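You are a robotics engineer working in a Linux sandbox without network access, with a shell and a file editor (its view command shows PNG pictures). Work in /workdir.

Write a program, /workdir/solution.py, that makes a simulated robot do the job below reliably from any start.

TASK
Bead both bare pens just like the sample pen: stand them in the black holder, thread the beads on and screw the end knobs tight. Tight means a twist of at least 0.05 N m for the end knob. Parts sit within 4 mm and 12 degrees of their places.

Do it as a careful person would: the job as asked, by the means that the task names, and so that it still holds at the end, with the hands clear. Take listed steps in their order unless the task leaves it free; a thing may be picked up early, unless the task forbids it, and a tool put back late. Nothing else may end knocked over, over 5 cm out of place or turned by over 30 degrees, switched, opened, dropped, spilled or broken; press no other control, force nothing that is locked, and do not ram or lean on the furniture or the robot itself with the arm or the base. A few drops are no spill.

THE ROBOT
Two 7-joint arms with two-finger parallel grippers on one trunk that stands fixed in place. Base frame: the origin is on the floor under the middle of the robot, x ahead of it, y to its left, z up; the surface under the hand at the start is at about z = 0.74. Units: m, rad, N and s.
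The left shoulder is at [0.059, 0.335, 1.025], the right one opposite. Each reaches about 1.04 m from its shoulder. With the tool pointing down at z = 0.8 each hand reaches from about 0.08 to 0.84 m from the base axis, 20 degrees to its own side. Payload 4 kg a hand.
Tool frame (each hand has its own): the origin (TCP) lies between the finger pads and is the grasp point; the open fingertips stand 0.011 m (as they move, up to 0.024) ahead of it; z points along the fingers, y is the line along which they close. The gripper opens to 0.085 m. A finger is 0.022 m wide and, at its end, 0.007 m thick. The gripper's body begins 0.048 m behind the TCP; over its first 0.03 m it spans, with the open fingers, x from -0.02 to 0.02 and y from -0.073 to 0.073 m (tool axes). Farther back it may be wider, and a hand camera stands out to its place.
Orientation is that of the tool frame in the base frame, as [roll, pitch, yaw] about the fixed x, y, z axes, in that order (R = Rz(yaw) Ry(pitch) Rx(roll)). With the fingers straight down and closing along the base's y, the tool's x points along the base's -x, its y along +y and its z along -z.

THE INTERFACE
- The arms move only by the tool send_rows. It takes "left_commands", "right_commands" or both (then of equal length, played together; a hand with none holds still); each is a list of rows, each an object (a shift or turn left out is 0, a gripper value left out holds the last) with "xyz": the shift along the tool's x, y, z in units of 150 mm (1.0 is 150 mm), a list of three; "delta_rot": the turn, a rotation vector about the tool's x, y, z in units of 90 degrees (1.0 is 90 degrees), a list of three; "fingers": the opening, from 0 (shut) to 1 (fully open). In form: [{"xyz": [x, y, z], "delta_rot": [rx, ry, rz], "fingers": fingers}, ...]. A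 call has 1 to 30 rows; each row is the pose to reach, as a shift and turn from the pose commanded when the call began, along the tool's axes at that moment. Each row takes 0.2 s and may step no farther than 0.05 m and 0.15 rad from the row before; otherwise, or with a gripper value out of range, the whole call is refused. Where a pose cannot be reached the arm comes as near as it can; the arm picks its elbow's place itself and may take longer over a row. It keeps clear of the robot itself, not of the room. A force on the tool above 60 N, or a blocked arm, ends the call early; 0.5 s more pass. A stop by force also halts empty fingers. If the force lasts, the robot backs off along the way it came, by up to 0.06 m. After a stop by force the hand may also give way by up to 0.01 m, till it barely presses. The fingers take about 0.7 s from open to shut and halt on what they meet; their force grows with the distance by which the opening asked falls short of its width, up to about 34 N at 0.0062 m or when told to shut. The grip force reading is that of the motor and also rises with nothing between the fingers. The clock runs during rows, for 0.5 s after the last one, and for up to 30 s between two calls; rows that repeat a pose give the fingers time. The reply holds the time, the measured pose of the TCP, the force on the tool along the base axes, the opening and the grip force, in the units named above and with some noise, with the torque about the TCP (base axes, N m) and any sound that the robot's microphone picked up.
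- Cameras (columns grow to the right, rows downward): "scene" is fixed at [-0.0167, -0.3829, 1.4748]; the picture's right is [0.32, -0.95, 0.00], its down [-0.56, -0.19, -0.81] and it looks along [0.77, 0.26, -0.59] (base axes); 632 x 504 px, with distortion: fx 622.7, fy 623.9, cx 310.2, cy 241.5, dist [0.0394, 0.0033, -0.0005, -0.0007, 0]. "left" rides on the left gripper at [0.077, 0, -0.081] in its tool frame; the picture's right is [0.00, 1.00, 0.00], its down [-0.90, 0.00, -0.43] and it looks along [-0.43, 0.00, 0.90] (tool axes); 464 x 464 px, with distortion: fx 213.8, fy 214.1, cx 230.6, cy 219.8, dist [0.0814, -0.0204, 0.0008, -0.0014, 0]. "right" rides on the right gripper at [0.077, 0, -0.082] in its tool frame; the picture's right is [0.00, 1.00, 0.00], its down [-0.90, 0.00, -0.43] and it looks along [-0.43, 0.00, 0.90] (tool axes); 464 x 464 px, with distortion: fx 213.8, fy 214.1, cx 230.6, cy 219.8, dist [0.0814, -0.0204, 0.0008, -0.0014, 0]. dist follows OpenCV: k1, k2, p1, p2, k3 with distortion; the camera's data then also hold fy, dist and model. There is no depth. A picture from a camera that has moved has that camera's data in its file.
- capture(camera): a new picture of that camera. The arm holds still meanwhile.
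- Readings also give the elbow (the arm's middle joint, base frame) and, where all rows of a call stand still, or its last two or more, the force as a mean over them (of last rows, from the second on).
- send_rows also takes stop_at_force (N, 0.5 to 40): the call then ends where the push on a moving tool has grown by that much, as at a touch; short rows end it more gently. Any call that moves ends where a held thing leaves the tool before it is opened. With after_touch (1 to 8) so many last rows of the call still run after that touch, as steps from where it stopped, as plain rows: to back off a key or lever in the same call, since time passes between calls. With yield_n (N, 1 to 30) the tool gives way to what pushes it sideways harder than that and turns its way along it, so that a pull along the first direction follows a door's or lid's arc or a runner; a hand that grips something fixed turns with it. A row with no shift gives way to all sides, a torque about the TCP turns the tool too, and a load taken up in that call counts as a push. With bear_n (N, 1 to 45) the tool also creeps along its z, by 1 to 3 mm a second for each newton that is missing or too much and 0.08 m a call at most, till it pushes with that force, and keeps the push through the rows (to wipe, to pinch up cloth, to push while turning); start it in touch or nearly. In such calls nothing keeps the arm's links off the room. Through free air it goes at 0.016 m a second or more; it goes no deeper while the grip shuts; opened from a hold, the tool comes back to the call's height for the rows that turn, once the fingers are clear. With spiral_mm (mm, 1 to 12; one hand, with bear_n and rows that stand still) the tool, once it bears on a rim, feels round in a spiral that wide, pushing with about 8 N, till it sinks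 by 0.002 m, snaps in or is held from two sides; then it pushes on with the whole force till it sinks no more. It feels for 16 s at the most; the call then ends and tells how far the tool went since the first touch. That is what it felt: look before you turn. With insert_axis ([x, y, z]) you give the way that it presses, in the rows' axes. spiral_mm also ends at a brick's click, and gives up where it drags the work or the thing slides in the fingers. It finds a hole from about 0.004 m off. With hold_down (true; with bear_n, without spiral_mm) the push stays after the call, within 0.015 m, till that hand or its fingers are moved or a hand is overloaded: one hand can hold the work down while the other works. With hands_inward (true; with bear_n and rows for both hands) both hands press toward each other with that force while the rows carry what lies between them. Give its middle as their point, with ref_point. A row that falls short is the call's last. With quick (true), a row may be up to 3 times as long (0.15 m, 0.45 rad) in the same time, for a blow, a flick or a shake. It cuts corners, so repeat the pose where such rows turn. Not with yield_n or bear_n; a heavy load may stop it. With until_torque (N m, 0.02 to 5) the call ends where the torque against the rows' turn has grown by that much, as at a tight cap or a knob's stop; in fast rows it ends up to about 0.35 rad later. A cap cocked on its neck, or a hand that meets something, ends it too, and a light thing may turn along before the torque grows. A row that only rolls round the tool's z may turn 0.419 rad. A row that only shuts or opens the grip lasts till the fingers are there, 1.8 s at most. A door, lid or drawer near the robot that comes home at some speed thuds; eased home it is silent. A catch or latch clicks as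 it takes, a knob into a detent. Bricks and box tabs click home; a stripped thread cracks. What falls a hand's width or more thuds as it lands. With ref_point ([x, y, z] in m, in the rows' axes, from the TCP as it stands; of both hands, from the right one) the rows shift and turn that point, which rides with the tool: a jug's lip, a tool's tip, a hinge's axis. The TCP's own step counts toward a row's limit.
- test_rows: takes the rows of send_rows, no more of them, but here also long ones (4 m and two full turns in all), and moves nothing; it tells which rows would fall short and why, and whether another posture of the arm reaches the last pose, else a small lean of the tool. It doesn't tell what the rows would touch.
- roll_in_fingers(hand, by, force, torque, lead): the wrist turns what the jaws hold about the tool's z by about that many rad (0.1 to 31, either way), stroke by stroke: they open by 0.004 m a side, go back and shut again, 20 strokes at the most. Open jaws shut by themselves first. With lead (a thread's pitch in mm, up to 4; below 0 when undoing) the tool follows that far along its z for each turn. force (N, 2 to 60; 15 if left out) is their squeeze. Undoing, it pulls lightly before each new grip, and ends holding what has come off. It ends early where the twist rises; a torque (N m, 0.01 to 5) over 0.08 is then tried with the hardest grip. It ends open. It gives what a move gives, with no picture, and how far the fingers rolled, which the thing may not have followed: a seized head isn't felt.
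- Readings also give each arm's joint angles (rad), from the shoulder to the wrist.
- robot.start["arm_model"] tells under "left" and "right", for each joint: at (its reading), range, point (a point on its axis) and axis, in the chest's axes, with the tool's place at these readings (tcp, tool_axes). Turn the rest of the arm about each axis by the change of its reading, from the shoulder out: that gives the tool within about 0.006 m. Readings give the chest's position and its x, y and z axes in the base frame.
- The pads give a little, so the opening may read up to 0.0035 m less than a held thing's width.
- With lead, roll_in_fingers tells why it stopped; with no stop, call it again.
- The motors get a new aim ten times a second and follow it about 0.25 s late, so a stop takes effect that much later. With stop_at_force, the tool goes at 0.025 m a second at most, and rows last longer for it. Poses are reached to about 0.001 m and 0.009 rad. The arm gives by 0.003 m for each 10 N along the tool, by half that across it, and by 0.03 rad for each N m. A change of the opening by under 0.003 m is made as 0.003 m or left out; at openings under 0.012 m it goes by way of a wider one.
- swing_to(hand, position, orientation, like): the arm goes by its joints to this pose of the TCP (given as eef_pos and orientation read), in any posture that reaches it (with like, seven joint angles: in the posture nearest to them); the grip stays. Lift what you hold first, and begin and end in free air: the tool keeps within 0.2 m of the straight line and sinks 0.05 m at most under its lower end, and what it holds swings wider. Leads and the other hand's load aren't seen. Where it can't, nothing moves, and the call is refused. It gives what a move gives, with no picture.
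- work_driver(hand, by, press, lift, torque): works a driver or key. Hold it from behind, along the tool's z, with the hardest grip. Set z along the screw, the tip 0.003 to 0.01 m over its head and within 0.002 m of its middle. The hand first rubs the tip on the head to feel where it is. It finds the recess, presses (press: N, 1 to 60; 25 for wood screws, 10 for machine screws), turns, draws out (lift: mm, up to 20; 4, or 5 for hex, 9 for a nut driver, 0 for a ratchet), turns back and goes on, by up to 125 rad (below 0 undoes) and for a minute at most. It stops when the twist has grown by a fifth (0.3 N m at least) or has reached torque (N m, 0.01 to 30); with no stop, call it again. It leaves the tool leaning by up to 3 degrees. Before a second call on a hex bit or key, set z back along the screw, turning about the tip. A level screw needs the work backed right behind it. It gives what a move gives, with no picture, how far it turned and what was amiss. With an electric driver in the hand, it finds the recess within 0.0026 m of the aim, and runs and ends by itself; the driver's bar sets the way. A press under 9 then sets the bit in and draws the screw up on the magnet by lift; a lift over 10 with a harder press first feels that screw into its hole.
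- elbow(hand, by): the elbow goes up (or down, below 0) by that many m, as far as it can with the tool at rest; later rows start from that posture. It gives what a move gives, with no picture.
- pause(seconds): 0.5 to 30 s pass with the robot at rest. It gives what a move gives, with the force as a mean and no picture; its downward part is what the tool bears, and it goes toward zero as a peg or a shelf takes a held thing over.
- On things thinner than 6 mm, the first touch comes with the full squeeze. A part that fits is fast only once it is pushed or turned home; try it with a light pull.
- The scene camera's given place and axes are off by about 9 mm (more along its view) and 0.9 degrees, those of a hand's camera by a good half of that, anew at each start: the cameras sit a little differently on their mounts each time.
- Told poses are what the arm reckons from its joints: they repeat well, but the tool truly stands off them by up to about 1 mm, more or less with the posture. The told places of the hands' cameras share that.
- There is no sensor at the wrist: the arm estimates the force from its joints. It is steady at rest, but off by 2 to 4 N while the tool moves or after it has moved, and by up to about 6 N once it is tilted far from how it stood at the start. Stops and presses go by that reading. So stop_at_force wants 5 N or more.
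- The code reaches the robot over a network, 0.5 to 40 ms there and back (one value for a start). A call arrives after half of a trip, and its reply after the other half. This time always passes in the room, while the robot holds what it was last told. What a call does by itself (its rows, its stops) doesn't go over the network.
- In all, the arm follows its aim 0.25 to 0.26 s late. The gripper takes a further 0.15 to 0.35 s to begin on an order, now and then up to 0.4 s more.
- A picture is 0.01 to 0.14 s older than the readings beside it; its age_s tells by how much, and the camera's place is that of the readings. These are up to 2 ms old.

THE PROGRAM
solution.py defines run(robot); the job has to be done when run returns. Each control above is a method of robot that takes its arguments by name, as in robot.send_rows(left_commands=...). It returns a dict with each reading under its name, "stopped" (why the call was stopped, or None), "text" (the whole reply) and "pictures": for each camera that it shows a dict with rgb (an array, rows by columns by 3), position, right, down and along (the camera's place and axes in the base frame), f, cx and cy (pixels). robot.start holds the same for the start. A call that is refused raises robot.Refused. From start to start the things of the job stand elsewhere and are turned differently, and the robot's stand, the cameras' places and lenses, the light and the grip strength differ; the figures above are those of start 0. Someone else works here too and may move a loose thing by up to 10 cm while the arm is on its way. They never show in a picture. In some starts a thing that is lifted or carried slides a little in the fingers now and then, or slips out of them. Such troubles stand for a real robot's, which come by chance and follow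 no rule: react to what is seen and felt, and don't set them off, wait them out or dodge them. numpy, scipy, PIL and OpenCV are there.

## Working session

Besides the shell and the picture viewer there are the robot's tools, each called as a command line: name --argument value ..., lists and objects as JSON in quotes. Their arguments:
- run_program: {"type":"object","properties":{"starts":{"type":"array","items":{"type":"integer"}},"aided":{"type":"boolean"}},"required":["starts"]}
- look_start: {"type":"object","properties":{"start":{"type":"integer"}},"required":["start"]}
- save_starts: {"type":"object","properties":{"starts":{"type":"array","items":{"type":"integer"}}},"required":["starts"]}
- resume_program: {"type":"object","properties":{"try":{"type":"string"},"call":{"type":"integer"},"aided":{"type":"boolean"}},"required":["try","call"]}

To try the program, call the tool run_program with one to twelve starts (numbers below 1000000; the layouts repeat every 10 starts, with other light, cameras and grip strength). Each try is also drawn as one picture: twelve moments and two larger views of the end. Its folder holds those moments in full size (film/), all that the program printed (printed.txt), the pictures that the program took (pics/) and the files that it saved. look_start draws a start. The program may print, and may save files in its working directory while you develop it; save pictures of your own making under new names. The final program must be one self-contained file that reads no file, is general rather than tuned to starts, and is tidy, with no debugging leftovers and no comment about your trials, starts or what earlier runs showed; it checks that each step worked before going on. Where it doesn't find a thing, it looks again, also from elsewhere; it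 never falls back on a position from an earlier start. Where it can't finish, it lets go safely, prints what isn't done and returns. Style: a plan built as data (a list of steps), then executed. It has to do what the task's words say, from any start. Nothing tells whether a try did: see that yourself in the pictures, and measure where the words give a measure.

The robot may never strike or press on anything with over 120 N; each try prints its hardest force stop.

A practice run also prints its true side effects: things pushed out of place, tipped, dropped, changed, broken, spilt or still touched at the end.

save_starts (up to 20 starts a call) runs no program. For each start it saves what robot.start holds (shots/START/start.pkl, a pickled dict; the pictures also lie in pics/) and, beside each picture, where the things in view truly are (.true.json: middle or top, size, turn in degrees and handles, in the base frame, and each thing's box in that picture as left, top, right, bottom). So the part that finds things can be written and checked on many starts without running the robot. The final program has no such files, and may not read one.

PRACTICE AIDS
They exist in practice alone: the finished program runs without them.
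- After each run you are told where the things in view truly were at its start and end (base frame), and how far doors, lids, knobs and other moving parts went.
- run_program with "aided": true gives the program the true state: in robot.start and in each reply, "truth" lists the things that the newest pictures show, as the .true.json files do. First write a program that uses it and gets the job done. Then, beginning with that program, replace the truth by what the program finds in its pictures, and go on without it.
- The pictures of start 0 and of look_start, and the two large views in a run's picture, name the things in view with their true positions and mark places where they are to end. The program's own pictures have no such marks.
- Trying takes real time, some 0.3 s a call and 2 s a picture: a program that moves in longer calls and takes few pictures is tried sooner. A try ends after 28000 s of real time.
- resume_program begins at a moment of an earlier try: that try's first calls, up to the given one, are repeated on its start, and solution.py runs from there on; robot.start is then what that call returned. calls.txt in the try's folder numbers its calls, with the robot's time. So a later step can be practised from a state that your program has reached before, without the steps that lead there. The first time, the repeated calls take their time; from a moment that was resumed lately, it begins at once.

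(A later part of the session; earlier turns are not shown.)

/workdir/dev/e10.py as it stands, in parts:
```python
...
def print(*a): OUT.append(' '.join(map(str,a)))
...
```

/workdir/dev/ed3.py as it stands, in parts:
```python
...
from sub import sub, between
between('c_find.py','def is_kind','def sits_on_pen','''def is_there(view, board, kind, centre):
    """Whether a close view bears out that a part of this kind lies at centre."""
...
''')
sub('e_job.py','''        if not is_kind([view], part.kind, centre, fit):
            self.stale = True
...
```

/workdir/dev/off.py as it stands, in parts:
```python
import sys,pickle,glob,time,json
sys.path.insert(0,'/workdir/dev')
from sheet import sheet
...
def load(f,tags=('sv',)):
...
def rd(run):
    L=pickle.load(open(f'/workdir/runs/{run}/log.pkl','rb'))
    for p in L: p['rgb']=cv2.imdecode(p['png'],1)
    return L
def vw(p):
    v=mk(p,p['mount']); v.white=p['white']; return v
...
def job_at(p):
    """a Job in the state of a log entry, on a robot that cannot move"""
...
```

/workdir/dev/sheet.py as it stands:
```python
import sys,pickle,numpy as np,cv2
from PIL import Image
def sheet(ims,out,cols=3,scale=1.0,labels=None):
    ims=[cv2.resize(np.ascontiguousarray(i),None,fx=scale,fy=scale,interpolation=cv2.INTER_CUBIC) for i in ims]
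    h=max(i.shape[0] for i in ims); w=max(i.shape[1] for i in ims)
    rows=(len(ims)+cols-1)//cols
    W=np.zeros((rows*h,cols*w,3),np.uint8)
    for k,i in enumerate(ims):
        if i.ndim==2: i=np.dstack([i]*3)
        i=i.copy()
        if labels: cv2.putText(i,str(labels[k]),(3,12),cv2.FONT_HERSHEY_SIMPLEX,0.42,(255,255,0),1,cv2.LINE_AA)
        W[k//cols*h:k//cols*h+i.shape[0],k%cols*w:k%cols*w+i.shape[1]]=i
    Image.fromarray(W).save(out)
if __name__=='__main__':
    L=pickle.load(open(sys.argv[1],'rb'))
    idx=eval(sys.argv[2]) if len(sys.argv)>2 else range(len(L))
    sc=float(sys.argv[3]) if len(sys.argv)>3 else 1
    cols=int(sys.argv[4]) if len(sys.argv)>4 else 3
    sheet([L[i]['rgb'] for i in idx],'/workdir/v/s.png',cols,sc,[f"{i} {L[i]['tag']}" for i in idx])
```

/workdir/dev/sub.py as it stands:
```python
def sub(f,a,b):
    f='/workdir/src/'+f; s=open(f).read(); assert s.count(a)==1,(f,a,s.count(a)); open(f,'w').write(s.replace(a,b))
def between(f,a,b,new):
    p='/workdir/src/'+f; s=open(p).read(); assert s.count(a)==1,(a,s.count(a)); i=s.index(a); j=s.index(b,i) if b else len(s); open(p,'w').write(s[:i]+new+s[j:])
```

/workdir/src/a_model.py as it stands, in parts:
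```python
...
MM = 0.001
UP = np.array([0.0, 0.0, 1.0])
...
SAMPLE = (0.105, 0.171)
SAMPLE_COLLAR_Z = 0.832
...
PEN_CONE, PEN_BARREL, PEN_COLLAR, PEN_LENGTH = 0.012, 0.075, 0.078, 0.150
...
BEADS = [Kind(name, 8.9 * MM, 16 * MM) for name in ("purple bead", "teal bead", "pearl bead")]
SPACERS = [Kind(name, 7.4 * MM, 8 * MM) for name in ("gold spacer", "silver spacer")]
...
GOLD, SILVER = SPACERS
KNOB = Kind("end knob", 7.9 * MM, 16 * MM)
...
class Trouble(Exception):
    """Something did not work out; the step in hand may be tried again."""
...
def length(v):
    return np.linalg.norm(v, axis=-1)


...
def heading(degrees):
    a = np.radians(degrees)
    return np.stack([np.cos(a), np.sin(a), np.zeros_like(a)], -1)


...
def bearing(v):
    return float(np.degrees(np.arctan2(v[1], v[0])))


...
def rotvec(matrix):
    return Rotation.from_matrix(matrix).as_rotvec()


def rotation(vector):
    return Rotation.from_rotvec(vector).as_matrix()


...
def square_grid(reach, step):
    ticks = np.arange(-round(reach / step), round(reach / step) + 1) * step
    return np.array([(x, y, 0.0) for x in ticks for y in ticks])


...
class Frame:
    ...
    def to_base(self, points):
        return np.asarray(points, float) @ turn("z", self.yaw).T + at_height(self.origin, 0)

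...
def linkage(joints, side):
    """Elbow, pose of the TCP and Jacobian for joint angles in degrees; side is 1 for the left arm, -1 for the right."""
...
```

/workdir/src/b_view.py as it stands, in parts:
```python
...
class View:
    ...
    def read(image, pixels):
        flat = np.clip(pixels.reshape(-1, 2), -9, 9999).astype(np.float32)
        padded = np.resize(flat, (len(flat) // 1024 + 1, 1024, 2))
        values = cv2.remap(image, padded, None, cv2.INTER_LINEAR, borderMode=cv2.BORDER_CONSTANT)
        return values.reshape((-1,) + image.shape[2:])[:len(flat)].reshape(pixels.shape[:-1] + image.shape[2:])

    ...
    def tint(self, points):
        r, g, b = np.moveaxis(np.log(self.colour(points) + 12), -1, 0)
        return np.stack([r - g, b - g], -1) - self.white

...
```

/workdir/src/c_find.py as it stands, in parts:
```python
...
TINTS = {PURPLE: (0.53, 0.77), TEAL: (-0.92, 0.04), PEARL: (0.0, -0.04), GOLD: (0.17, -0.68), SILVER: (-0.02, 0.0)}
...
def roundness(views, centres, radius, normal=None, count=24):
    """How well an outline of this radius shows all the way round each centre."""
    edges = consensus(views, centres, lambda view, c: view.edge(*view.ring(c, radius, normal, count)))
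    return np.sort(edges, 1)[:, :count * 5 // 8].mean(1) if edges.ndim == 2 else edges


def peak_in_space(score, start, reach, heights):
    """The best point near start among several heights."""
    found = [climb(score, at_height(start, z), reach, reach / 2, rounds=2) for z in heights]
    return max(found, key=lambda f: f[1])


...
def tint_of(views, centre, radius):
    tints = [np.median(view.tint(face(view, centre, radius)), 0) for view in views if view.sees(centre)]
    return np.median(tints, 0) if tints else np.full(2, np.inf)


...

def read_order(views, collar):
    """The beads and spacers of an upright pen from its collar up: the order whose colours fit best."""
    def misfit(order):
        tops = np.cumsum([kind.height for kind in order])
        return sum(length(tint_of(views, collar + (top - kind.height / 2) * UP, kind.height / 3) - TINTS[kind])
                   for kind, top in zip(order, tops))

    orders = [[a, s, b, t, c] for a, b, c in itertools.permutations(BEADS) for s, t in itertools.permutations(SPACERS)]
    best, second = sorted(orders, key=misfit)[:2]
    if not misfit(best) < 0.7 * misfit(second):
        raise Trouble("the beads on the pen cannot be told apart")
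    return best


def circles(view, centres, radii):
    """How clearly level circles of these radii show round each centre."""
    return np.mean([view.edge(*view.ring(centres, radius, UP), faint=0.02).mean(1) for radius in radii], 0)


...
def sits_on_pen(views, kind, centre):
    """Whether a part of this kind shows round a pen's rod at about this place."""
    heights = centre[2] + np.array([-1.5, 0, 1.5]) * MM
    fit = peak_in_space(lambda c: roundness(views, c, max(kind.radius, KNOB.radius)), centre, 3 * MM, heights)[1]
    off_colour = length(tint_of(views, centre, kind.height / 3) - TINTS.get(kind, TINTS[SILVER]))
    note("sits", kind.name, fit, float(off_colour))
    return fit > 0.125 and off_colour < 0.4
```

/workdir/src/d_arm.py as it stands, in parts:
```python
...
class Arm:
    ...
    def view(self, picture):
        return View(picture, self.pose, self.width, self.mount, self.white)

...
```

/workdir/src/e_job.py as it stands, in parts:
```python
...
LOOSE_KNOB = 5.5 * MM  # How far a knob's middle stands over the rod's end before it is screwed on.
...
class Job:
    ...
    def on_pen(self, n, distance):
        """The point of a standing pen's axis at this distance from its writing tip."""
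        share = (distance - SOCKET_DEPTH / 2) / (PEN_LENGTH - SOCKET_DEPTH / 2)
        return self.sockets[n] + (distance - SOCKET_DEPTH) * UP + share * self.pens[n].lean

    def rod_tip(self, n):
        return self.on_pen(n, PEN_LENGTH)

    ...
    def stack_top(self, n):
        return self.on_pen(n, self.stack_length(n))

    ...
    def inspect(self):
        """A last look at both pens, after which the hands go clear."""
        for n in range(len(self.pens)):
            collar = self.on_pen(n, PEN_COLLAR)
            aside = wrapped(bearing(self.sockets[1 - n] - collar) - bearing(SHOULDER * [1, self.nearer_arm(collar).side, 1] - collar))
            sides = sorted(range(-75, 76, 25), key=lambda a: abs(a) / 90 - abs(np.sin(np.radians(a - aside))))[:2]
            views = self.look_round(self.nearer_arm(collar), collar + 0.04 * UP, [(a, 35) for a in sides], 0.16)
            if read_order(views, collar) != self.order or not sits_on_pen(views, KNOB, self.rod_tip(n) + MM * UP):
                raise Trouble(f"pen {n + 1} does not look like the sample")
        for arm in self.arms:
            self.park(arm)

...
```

View /workdir/v/s.png

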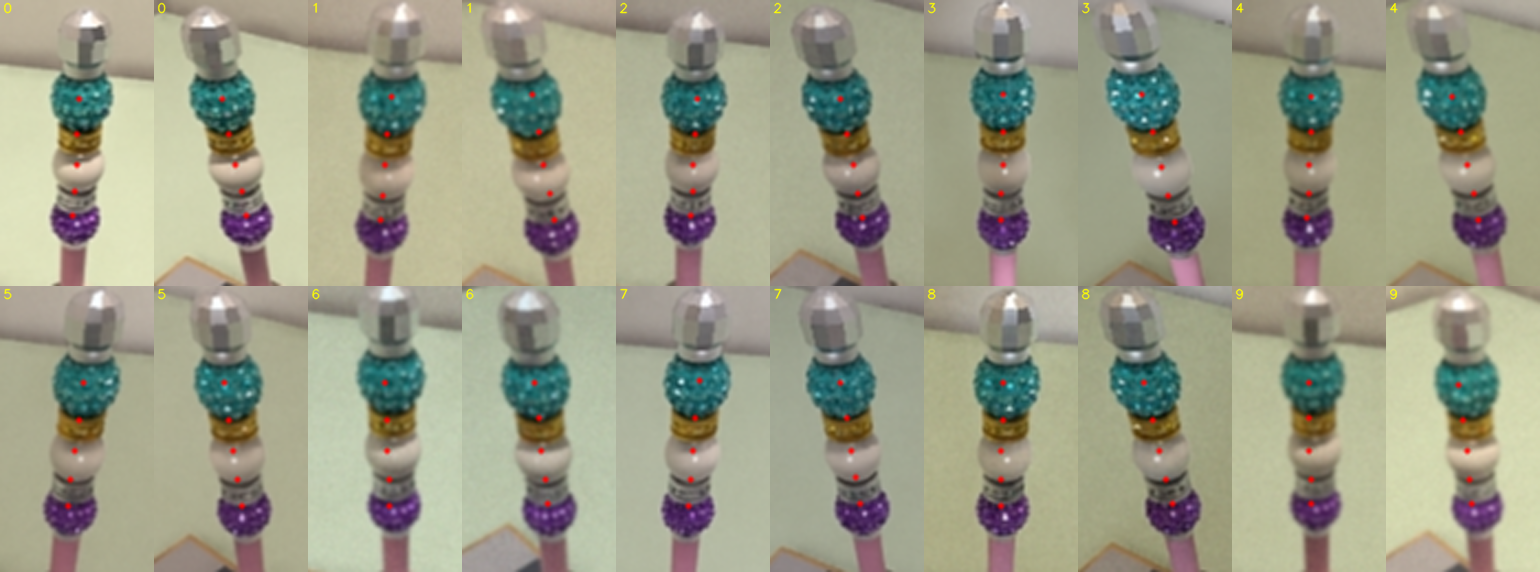

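```bash
cd /workdir; cat > dev/ed4.py <<'EOF'
import sys,re; sys.path.insert(0,'/workdir/dev')
from sub import sub, between
between('c_find.py','def read_order','def circles','''def off_colour(view, kind, centres):
    """How far the flank of an upright part on a pen is from the tint of its kind, for each centre."""
    around = kind.radius * heading(bearing(view.position - centres[0]) + np.linspace(-35, 35, 7))
    flank = (around[:, None] + np.array([[-1], [0], [1]]) * kind.height / 6 * UP).reshape(-1, 3)
    return length(np.median(view.tint(centres[:, None] + flank), 1) - TINTS.get(kind, TINTS[SILVER]))


def read_order(views, collar):
    """The beads and spacers of an upright pen from its collar up: the order whose colours fit best."""
    def misfit(view, order):
        aside = heading(bearing(view.position - collar) + 90)
        collars = collar + np.array([a * aside + b * UP for a, b, _ in square_grid(3 * MM, 1.5 * MM)])
        tops = np.cumsum([kind.height for kind in order])
        return sum(off_colour(view, kind, collars + (top - kind.height / 2) * UP) for kind, top in zip(order, tops)).min()

    orders = [[a, s, b, t, c] for a, b, c in itertools.permutations(BEADS) for s, t in itertools.permutations(SPACERS)]
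    misfits = [np.mean([misfit(view, order) for view in views]) for order in orders]
    best, second = np.sort(misfits)[:2]
    note("order", float(best), float(second))
    if not best < 0.7 * second:
        raise Trouble("the beads on the pen cannot be told apart")
    return orders[np.argmin(misfits)]


''')
sub('c_find.py','''    off_colour = length(tint_of(views, centre, kind.height / 3) - TINTS.get(kind, TINTS[SILVER]))
    note("sits", kind.name, fit, float(off_colour))
    return fit > 0.125 and off_colour < 0.4''','''    off = min(off_colour(view, kind, centre[None])[0] for view in views)
    note("sits", kind.name, fit, float(off))
    return fit > 0.125 and off < 0.4''')
sub('c_find.py','''    fit = peak_in_space(lambda c: roundness(views, c, max(kind.radius, KNOB.radius)), centre, 3 * MM, heights)[1]''','''    centre, fit = peak_in_space(lambda c: roundness(views, c, max(kind.radius, KNOB.radius)), centre, 3 * MM, heights)''')
sub('e_job.py',''' != self.order or not sits_on_pen(views, KNOB, self.rod_tip(n) + MM * UP):''',''' != self.order:''')
EOF
python3 dev/ed4.py; cat > dev/t31.py <<'EOF'
exec(open('/workdir/dev/off.py').read())
out=[]
def note(*a): out.append(tuple(round(x,2) for x in a if isinstance(x,float)))
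for s in range(10):
    L=rd(f'025_start{s}'); out.clear(); res=[]
    for tag in ('read_sample','inspect'):
        P=[p for p in L if tag in p['tag']][:4]
        for k in range(0,len(P),2):
            j=job_at(P[k]); V=[vw(p) for p in P[k:k+2]]
            c=j.board.to_base([*SAMPLE,SAMPLE_COLLAR_Z]) if tag=='read_sample' else j.on_pen(k//2 if s!=0 else 0,PEN_COLLAR)
            try: res.append(read_order(V,c)==j.order)
            except Trouble: res.append('T')
    print(s,res,out); out.clear(); grp=[]
    for i,p in enumerate(L):
        if 'carries/<gen' in p['tag'] or 'carries/' in p['tag']:
            if not p['tag'].endswith('look_past_load'): grp=[]; continue
            grp.append(vw(p))
            if len(grp)==2:
                j=job_at(p); n=int(len(j.pens[1].stack) in (1,2,3,4) or (len(j.pens[1].stack)==5 and len(j.pens[0].stack)==5) or len(j.pens[1].stack)==6)
                kind=j.pens[n].stack[-1]; sits_on_pen(grp,kind,j.rod_tip(n) + LOOSE_KNOB * UP if kind is KNOB else j.stack_top(n) - kind.height / 2 * UP)
    print('    ',' '.join(f'{a}/{b}' for a,b in out))
EOF
python3 dev/t31.py
```

```text
0 [True, True, True] [(0.24, 1.48), (0.16, 1.33), (0.19, 1.33)]
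     0.2/0.09 0.24/0.03 0.22/0.05 0.44/0.03 0.26/0.14 0.21/0.13 0.24/0.02 0.2/0.05 0.44/0.09 0.19/0.1 0.27/0.01 0.29/0.02
1 [True, True] [(0.27, 1.37), (0.2, 1.41)]
     
2 [True, True, True] [(0.2, 1.52), (0.38, 1.68), (0.29, 1.64)]
     0.22/0.15 0.26/0.02 0.17/0.03 0.43/0.09 0.21/0.28 0.34/0.12 0.23/0.02 0.14/0.04 0.42/0.16 0.19/0.24 0.2/0.01 0.19/0.01
3 [True] [(0.2, 1.48)]
     0.16/0.11 0.28/0.01 0.15/0.02 0.43/0.11
4 [True, True, True] [(0.19, 1.46), (0.22, 1.59), (0.33, 1.71)]
     0.15/0.02 0.27/0.02 0.16/0.04 0.44/0.1 0.24/0.22 0.21/0.25 0.25/0.03 0.18/0.05 0.46/0.15 0.18/0.32 0.23/0.0 0.23/0.0
5 [True] [(0.22, 1.51)]
     0.17/0.15 0.33/0.02
6 [True, True, True] [(0.35, 1.6), (0.41, 1.73), (0.41, 1.49)]
     0.16/0.12 0.31/0.03 0.23/0.05 0.42/0.06 0.19/0.09 0.22/0.09 0.32/0.03 0.16/0.06 0.41/0.22 0.28/0.05 0.23/0.02 0.23/0.04
7 [True, True, True] [(0.19, 1.42), (0.28, 1.64), (0.31, 1.7)]
     0.19/0.05 0.29/0.02 0.22/0.04 0.44/0.07 0.21/0.07 0.26/0.08 0.19/0.02 0.2/0.03 0.41/0.21 0.26/0.19 0.21/0.01 0.18/0.01
8 [True] [(0.16, 1.47)]
     0.18/0.22 0.22/0.01 0.16/0.02 0.41/0.16 0.19/0.29 0.17/0.15 0.26/0.05 0.18/0.02 0.44/0.11 0.19/0.13 0.19/0.03
9 [True, True, True] [(0.36, 1.64), (0.61, 1.89), (0.44, 1.73)]
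     0.18/0.14 0.28/0.03 0.2/0.06 0.42/0.11 0.23/0.14 0.26/0.11 0.2/0.03 0.18/0.06 0.42/0.06 0.33/0.14 0.21/0.02 0.22/0.01
```

```bash
cd /workdir; cat > dev/calls.py <<'EOF'
import sys,pickle,numpy as np
np.set_printoptions(precision=3,suppress=True,linewidth=200)
def show(run,h,t0,t1,text=False):
    s,C=pickle.load(open(f'/workdir/runs/{run}/calls.pkl','rb'))
    for c,k,r in C:
        if 'clock' in r and t0<=r['clock']<=t1 and (h+'_commands' in k or k.get('hand')==h):
            print(r['clock'],c,len(k.get(h+'_commands',[])),r[h+'_eef_pos'],np.round(np.degrees(r[h+'_orientation'])),np.round(np.degrees(r[h+'_joint angles'])),r[h+'_width'],np.round(r[h+'_elbow'],2),(r['stopped'] or '')[:60],[l[:150] for l in r['text'].split('\n') if not l.startswith(('left_','right_','clock','chest','stopped'))] if text else '')
if __name__=='__main__': show(sys.argv[1],sys.argv[2],float(sys.argv[3]),float(sys.argv[4]),len(sys.argv)>5)
EOF
python3 dev/calls.py 025_start2 right 380 399 t; echo; python3 dev/calls.py 025_start3 left 434 453 t; echo; python3 dev/calls.py 025_start8 left 635 665 t; echo; python3 dev/calls.py 025_start5 left 364 381 t
```

```text
385.2 send_rows 7 [0.4998, -0.3546, 0.8609] [180.  -5.   0.] [-24.  31. -30. 108.  23.  41. -18.] 0.0851 [ 0.26 -0.42  1.39]  ["right joints allow a turn about the tool's z of: [4.189, -4.014]"]
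387.1 send_rows 6 [0.5005, -0.2156, 0.8612] [-180.   -5.    0.] [ -4.  33. -28. 105.  24.  43. -37.] 0.0851 [ 0.29 -0.35  1.38]  ["right joints allow a turn about the tool's z of: [3.84, -4.363]"]
388.9 send_rows 6 [0.5005, -0.075, 0.8603] [-180.   -5.    0.] [ 16.  38. -25.  94.  24.  50. -51.] 0.0851 [ 0.31 -0.27  1.36]  ["right joints allow a turn about the tool's z of: [3.316, -4.538]"]
391.6 send_rows 7 [0.5626, -0.165, 0.8477] [-180.  -35.   -0.] [ 60.  39.  47. 122.  68. -13. -99.] 0.0851 [ 0.2  -0.1   1.35]  ["right joints allow a turn about the tool's z of: [4.014, -5.236]"]
394.2 send_rows 6 [0.6542, -0.0728, 0.849] [180. -30.  15.] [  54.   48.   46.   96.  115.  -29. -139.] 0.0851 [ 0.25 -0.08  1.3 ]  ["right joints allow a turn about the tool's z of: [0.698, -6.283]"]
398.3 send_rows 19 [0.6719, -0.1745, 0.88] [-179.  -29.  -25.] [  62.   83.  107.   89.   94.  -78. -175.] 0.0851 [0.27 0.03 1.07]  ['right hand out of reach, approached as far as the arm can: row 14 (row 14: joint 7 at its end (1 is at the shoulder); short by 0.007 m and 0.035 rad)', "right joints allow a turn about the tool's z of: [0.0, -6.109]"]

440.1 send_rows 7 [0.5087, 0.3563, 0.8597] [-180.   -5.    0.] [-31.  36. -41. 106.  33.  45. -27.] 0.0853 [0.26 0.46 1.37]  ["left joints allow a turn about the tool's z of: [4.014, -4.189]"]
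441.9 send_rows 6 [0.5017, 0.2165, 0.8615] [-180.   -5.    0.] [-11.  36. -39. 104.  34.  47. -45.] 0.0853 [0.3  0.38 1.37]  ["left joints allow a turn about the tool's z of: [4.363, -3.84]"]
443.7 send_rows 6 [0.4945, 0.0766, 0.8613] [180.  -5.  -0.] [  9.  40. -37.  94.  34.  52. -59.] 0.0853 [0.33 0.3  1.35]  ["left joints allow a turn about the tool's z of: [4.538, -3.316]"]
446.6 send_rows 7 [0.5621, 0.1665, 0.8475] [-180.  -35.    0.] [  30.   32.    5.  121.  109.   13. -133.] 0.0853 [0.25 0.22 1.38]  ["left joints allow a turn about the tool's z of: [6.283, -0.873]"]
448.8 send_rows 6 [0.6479, 0.0671, 0.8494] [180. -30. -15.] [  53.   47.   43.   97.  117.  -26. -140.] 0.0853 [0.25 0.09 1.31]  ["left joints allow a turn about the tool's z of: [6.283, -0.698]"]
452.9 send_rows 18 [0.6741, 0.1723, 0.8802] [179. -30.  24.] [  62.   86.  109.   89.   91.  -80. -175.] 0.0853 [ 0.27 -0.03  1.05]  ['left hand out of reach, approached as far as the arm can: row 14 (row 14: joint 7 at its end (1 is at the shoulder); short by 0.014 m and 0.052 rad)', "left joints allow a turn about the tool's z of: [6.109, 0.0]"]

636.9 send_rows 17 [0.5603, 0.1304, 0.7997] [-180.   20. -105.] [ 60.  60.  53.  82. 152. -59. -83.] 0.0853 [0.25 0.02 1.23]  ["left joints allow a turn about the tool's z of: [4.712, -1.92]"]
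643.6 send_rows 30 [0.5893, 0.1588, 0.7986] [-180.   10.  -60.] [  47.   64.   59.   72.  136.  -75. -111.] 0.0853 [0.32 0.06 1.21]  ["left joints allow a turn about the tool's z of: [5.411, -1.222]"]
645.4 send_rows 6 [0.5898, 0.159, 0.7915] [180.  10. -60.] [  47.   64.   58.   72.  136.  -75. -111.] 0.0853 [0.33 0.06 1.2 ]  ["left joints allow a turn about the tool's z of: [5.411, -1.222]"]
652.1 send_rows 30 [0.7766, 0.2212, 0.7983] [170. -30.  32.] [  48.   79.   82.   79.   92.  -54. -176.] 0.0853 [0.35 0.03 1.1 ]  ['left hand out of reach, approached as far as the arm can: row 29 (row 29: joint 7 at its end (1 is at the shoulder); short by 0.027 m and 0.122 rad)', "left joints allow a turn about the tool's z of: [6.109, 0.0]"]
652.9 send_rows 9 [0.7746, 0.2208, 0.7989] [170. -30.  32.] [  48.   79.   82.   79.   92.  -54. -176.] 0.0853 [0.35 0.03 1.1 ]  ['left hand out of reach, approached as far as the arm can: row 1 (row 1: joint 7 at its end (1 is at the shoulder); short by 0.028 m and 0.105 rad)', "left joints allow a turn about the tool's z of: [6.109, 0.0]"]
653.6 send_rows 1 [0.7746, 0.2207, 0.7988] [170. -30.  32.] [  48.   79.   82.   79.   92.  -54. -176.] 0.0853 [0.35 0.03 1.1 ]  ["left joints allow a turn about the tool's z of: [6.109, 0.0]"]
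654.6 send_rows 4 [0.7743, 0.2203, 0.8097] [170. -30.  32.] [  48.   80.   85.   79.   91.  -57. -176.] 0.0853 [0.34 0.03 1.1 ]  ['left hand out of reach, approached as far as the arm can: row 2 (row 2: joint 7 at its end (1 is at the shoulder); short by 0.004 m and 0.0 rad)', "left joints allow a turn about the tool's z of: [6.109, 0.0]"]
658.1 send_rows 11 [0.4994, 0.3254, 0.9978] [-180.  -15.   -0.] [  59.   46.  105.  108.  123.  -79. -124.] 0.0853 [0.23 0.07 1.31]  ["left joints allow a turn about the tool's z of: [6.109, -1.047]"]
658.8 send_rows 1 [0.4995, 0.3254, 0.9978] [-180.  -15.   -0.] [  59.   46.  105.  107.  123.  -80. -124.] 0.0853 [0.23 0.07 1.31]  ["left joints allow a turn about the tool's z of: [6.109, -1.047]"]
662.1 send_rows 10 [0.5208, 0.1119, 0.7795] [180. -20.   0.] [  77.   74.   85.  114.   91.  -63. -141.] 0.0853 [ 0.16 -0.06  1.14]  ["left joints allow a turn about the tool's z of: [5.411, -0.524]"]

365.2 send_rows 5 [0.546, 0.2292, 0.9454] [175. -16. -28.] [-14.  25. -27.  99.   2.  44.  18.] 0.0265 [0.23 0.38 1.41]  ["left joints allow a turn about the tool's z of: [3.665, -4.363]"]
365.9 send_rows 1 [0.5541, 0.2167, 0.9328] [174. -17. -34.] [-16.  29. -30.  98.   1.  43.  25.] 0.0265 [0.25 0.39 1.4 ]  ["left joints allow a turn about the tool's z of: [3.491, -4.363]"]
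367.0 elbow 0 [0.554, 0.2167, 0.9327] [174. -17. -33.] [-10.  27. -21.  99.  -6.  43.  30.] 0.0265 [0.25 0.37 1.4 ]  ['left hand out of reach, approached as far as the arm can: row 1']
368.1 send_rows 2 [0.5707, 0.19, 0.9041] [172. -21. -44.] [-14.  34. -27.  97.  -7.  40.  43.] 0.0265 [0.28 0.39 1.37]  ["left joints allow a turn about the tool's z of: [3.316, -4.538]"]
369.2 elbow 0 [0.5706, 0.1901, 0.9045] [172. -21. -44.] [ -9.  32. -19.  97. -14.  41.  50.] 0.0265 [0.28 0.37 1.38]  ['left hand out of reach, approached as far as the arm can: row 1']
370.1 send_rows 1 [0.5787, 0.1769, 0.8898] [172. -24. -49.] [-10.  36. -21.  96. -16.  39.  57.] 0.0265 [0.3  0.38 1.37]  ["left joints allow a turn about the tool's z of: [3.142, -4.712]"]
371.3 elbow 0 [0.5786, 0.1771, 0.8899] [172. -24. -49.] [ -2.  34.  -9.  97. -28.  41.  66.] 0.0265 [0.3  0.35 1.37]  ['left hand out of reach, approached as far as the arm can: row 1']
372.4 send_rows 3 [0.6045, 0.1393, 0.8438] [175. -33. -66.] [-10.  45. -21.  94. -30.  36.  88.] 0.0265 [0.35 0.39 1.32]  ["left joints allow a turn about the tool's z of: [2.793, -5.061]"]
373.5 elbow 0 [0.604, 0.1396, 0.8432] [175. -33. -66.] [ -5.  44. -12.  94. -39.  38.  95.] 0.0265 [0.35 0.36 1.33]  ['left hand out of reach, approached as far as the arm can: row 1']
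374.4 send_rows 1 [0.6131, 0.1283, 0.8267] [178. -37. -72.] [ -8.  48. -17.  93. -41.  36. 103.] 0.0265 [0.37 0.38 1.31]  ["left joints allow a turn about the tool's z of: [2.618, -5.236]"]
375.5 send_rows 3 [0.6197, 0.121, 0.8149] [-180.  -39.  -76.] [-10.  51. -20.  92. -41.  34. 108.] 0.0265 [0.38 0.39 1.29]  ["left joints allow a turn about the tool's z of: [2.618, -5.236]"]
377.8 send_rows 8 [0.6051, 0.1578, 0.7829] [180. -20. -75.] [  7.  48.  -1.  90. -29.  38.  90.] 0.0853 [0.37 0.3  1.31]  ["left joints allow a turn about the tool's z of: [2.618, -5.061]"]
378.9 send_rows 2 [0.5757, 0.1506, 0.786] [-179.  -32.  -70.] [-10.  48. -21. 105. -43.  20. 107.] 0.0853 [0.36 0.39 1.31]  ["left joints allow a turn about the tool's z of: [2.967, -5.236]"]
380.1 elbow 0 [0.5757, 0.1509, 0.7856] [-179.  -32.  -70.] [ -6.  47. -15. 105. -52.  24. 114.] 0.0853 [0.36 0.37 1.32]  ['left hand out of reach, approached as far as the arm can: row 1']
380.8 send_rows 1 [0.5757, 0.151, 0.7856] [-179.  -32.  -70.] [ -6.  47. -15. 105. -52.  24. 114.] 0.0853 [0.36 0.37 1.32]  ["left joints allow a turn about the tool's z of: [2.967, -5.236]"]
```

```bash
cd /workdir; sed -i 's/return fit > 0.125 and off < 0.4/return fit > 0.115 and off < 0.5/' src/c_find.py; cat > dev/t32.py <<'EOF'
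exec(open('/workdir/dev/off.py').read())
D=[]
for s in range(10):
  st,C=pickle.load(open(f'/workdir/runs/025_start{s}/calls.pkl','rb'))
  for h,side in (('left',1),('right',-1)):
    last=st
    for c,k,r in C:
        if h+'_eef_pos' not in r: continue
        rows=k.get(h+'_commands')
        if rows and not r['stopped'] and 'out of reach' not in r['text']:
            p,R=np.array(last[h+'_eef_pos']),Rotation.from_euler('xyz',last[h+'_orientation']).as_matrix()
            poses=[(p,R)]+[(p+R@np.array(w['xyz'])*.15,R@rotation(np.array(w['delta_rot'])*np.pi/2)) for w in rows]
            q0,q1=np.degrees(last[h+'_joint angles']),np.degrees(r[h+'_joint angles'])
            if np.abs(q1-q0).max()>12: D.append((s,side,r['clock'],r['clock']-last['clock'],poses,q0,q1))
        last=r
pickle.dump(D,open('/workdir/dev/moves.pkl','wb')); print(len(D))
def sim(q,poses,side,lam=1e-4,W=np.ones(7)):
    for a,b in zip(poses,poses[1:]):
        st=np.r_[b[0]-a[0],rotvec(b[1]@a[1].T)]/2
        for _ in range(2):
            J=linkage(q,side)[2]*W; q=q+np.degrees(W*(J.T@np.linalg.solve(J@J.T+lam*np.eye(6),st)))
    return q
E=np.array([np.abs(sim(q0,P,side)-q1).max() for s,side,t,dt,P,q0,q1 in D])
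print(np.percentile(E,[50,75,90,95,99,100]))
for i in np.argsort(-E)[:12]:
    s,side,t,dt,P,q0,q1=D[i]; print(s,side,t,len(P),np.round(q0),np.round(q1),np.round(sim(q0,P,side)))
Q=np.array([d[6]*[1,1,1,1,1,1,1] for d in D]); print(np.percentile(Q,[0,1,10,50,90,99,100],axis=0).round())
EOF
python3 dev/t32.py
```

```text
2458
[  2.451   4.54    6.101   7.862  13.851 133.354]
2 -1 437.8 22 [  66.   85.  103.   96.   76.  -81. -134.] [ 15.  39. -14.  85.  28.  49. -68.] [  63.   74.  100.   89.  107.  -84. -177.]
0 -1 957.4 11 [ 32.  47.  24. 106.  56. -19. -62.] [  1.  65. -63.  49.  57.  49.  -4.] [  33.   52.   33.   57.  129.  -46. -134.]
7 1 1022.1 28 [  76.   54.   54.  108.  116.  -31. -167.] [  22.   45.  -15.   99.    2.   20. -153.] [  62.   52.   52.  100.  106.  -50. -274.]
8 1 668.5 29 [  77.   74.   85.  114.   91.  -63. -141.] [   8.   44.  -23.  101.   11.   21. -152.] [  61.   56.   66.  103.  100.  -63. -263.]
3 1 295.4 28 [ 11.  72.  38.  42. -63. 100. -45.] [-29.  63. -54. 112. -39. -28.  86.] [  25.   45.   27.  116. -135.   36.  145.]
3 1 448.8 7 [  30.   32.    5.  121.  109.   13. -133.] [  53.   47.   43.   97.  117.  -26. -140.] [ 12.  40. -22.  98.  63.  19. -66.]
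3 1 393.8 7 [ 58.  38.  45. 122.  68. -12. -98.] [ 14.  43. -21.  95.  57.  23. -60.] [  52.   44.   41.  100.  112.  -21. -133.]
0 -1 948.0 19 [ 10.  70. -47.  48.  55.  93.  29.] [ 30.  46.  22. 105.  60. -18. -65.] [ -5.  46. -30. 105. 111.  11. -96.]
9 1 614.8 31 [ 33.  60.  60.  91. 134. -65. -98.] [  35.   82.   93.   99.  100. -112. -175.] [  27.   56.   59.   98.  124.  -80. -189.]
3 1 391.3 8 [ 12.  39. -31.  95.  29.  50. -55.] [ 58.  38.  45. 122.  68. -12. -98.] [  42.   31.   21.  121.   78.    1. -103.]
2 -1 391.6 8 [ 16.  38. -25.  94.  24.  50. -51.] [ 60.  39.  47. 122.  68. -13. -99.] [ 46.  32.  27. 121.  62.  -2. -88.]
6 -1 75.7 8 [ 69.  70.  36.  74. -63. -20.  14.] [ 23.  64. -14.  81.  19. -32.   2.] [ 31.  61.  -1.  83.  27. -36. -18.]
[[ -72.   10.  -89.   24. -120. -112. -175.]
 [ -58.   11.  -71.   27.  -44.  -64. -124.]
 [ -14.   34.  -52.   30.  -14.   -5.  -54.]
 [  13.   54.  -15.   73.   14.   41.    0.]
 [  40.   70.   22.  104.   43.   59.   56.]
 [  61.   77.   56.  126.  103.   85.  104.]
 [  92.  104.  113.  141.  160.  101.  167.]]
```

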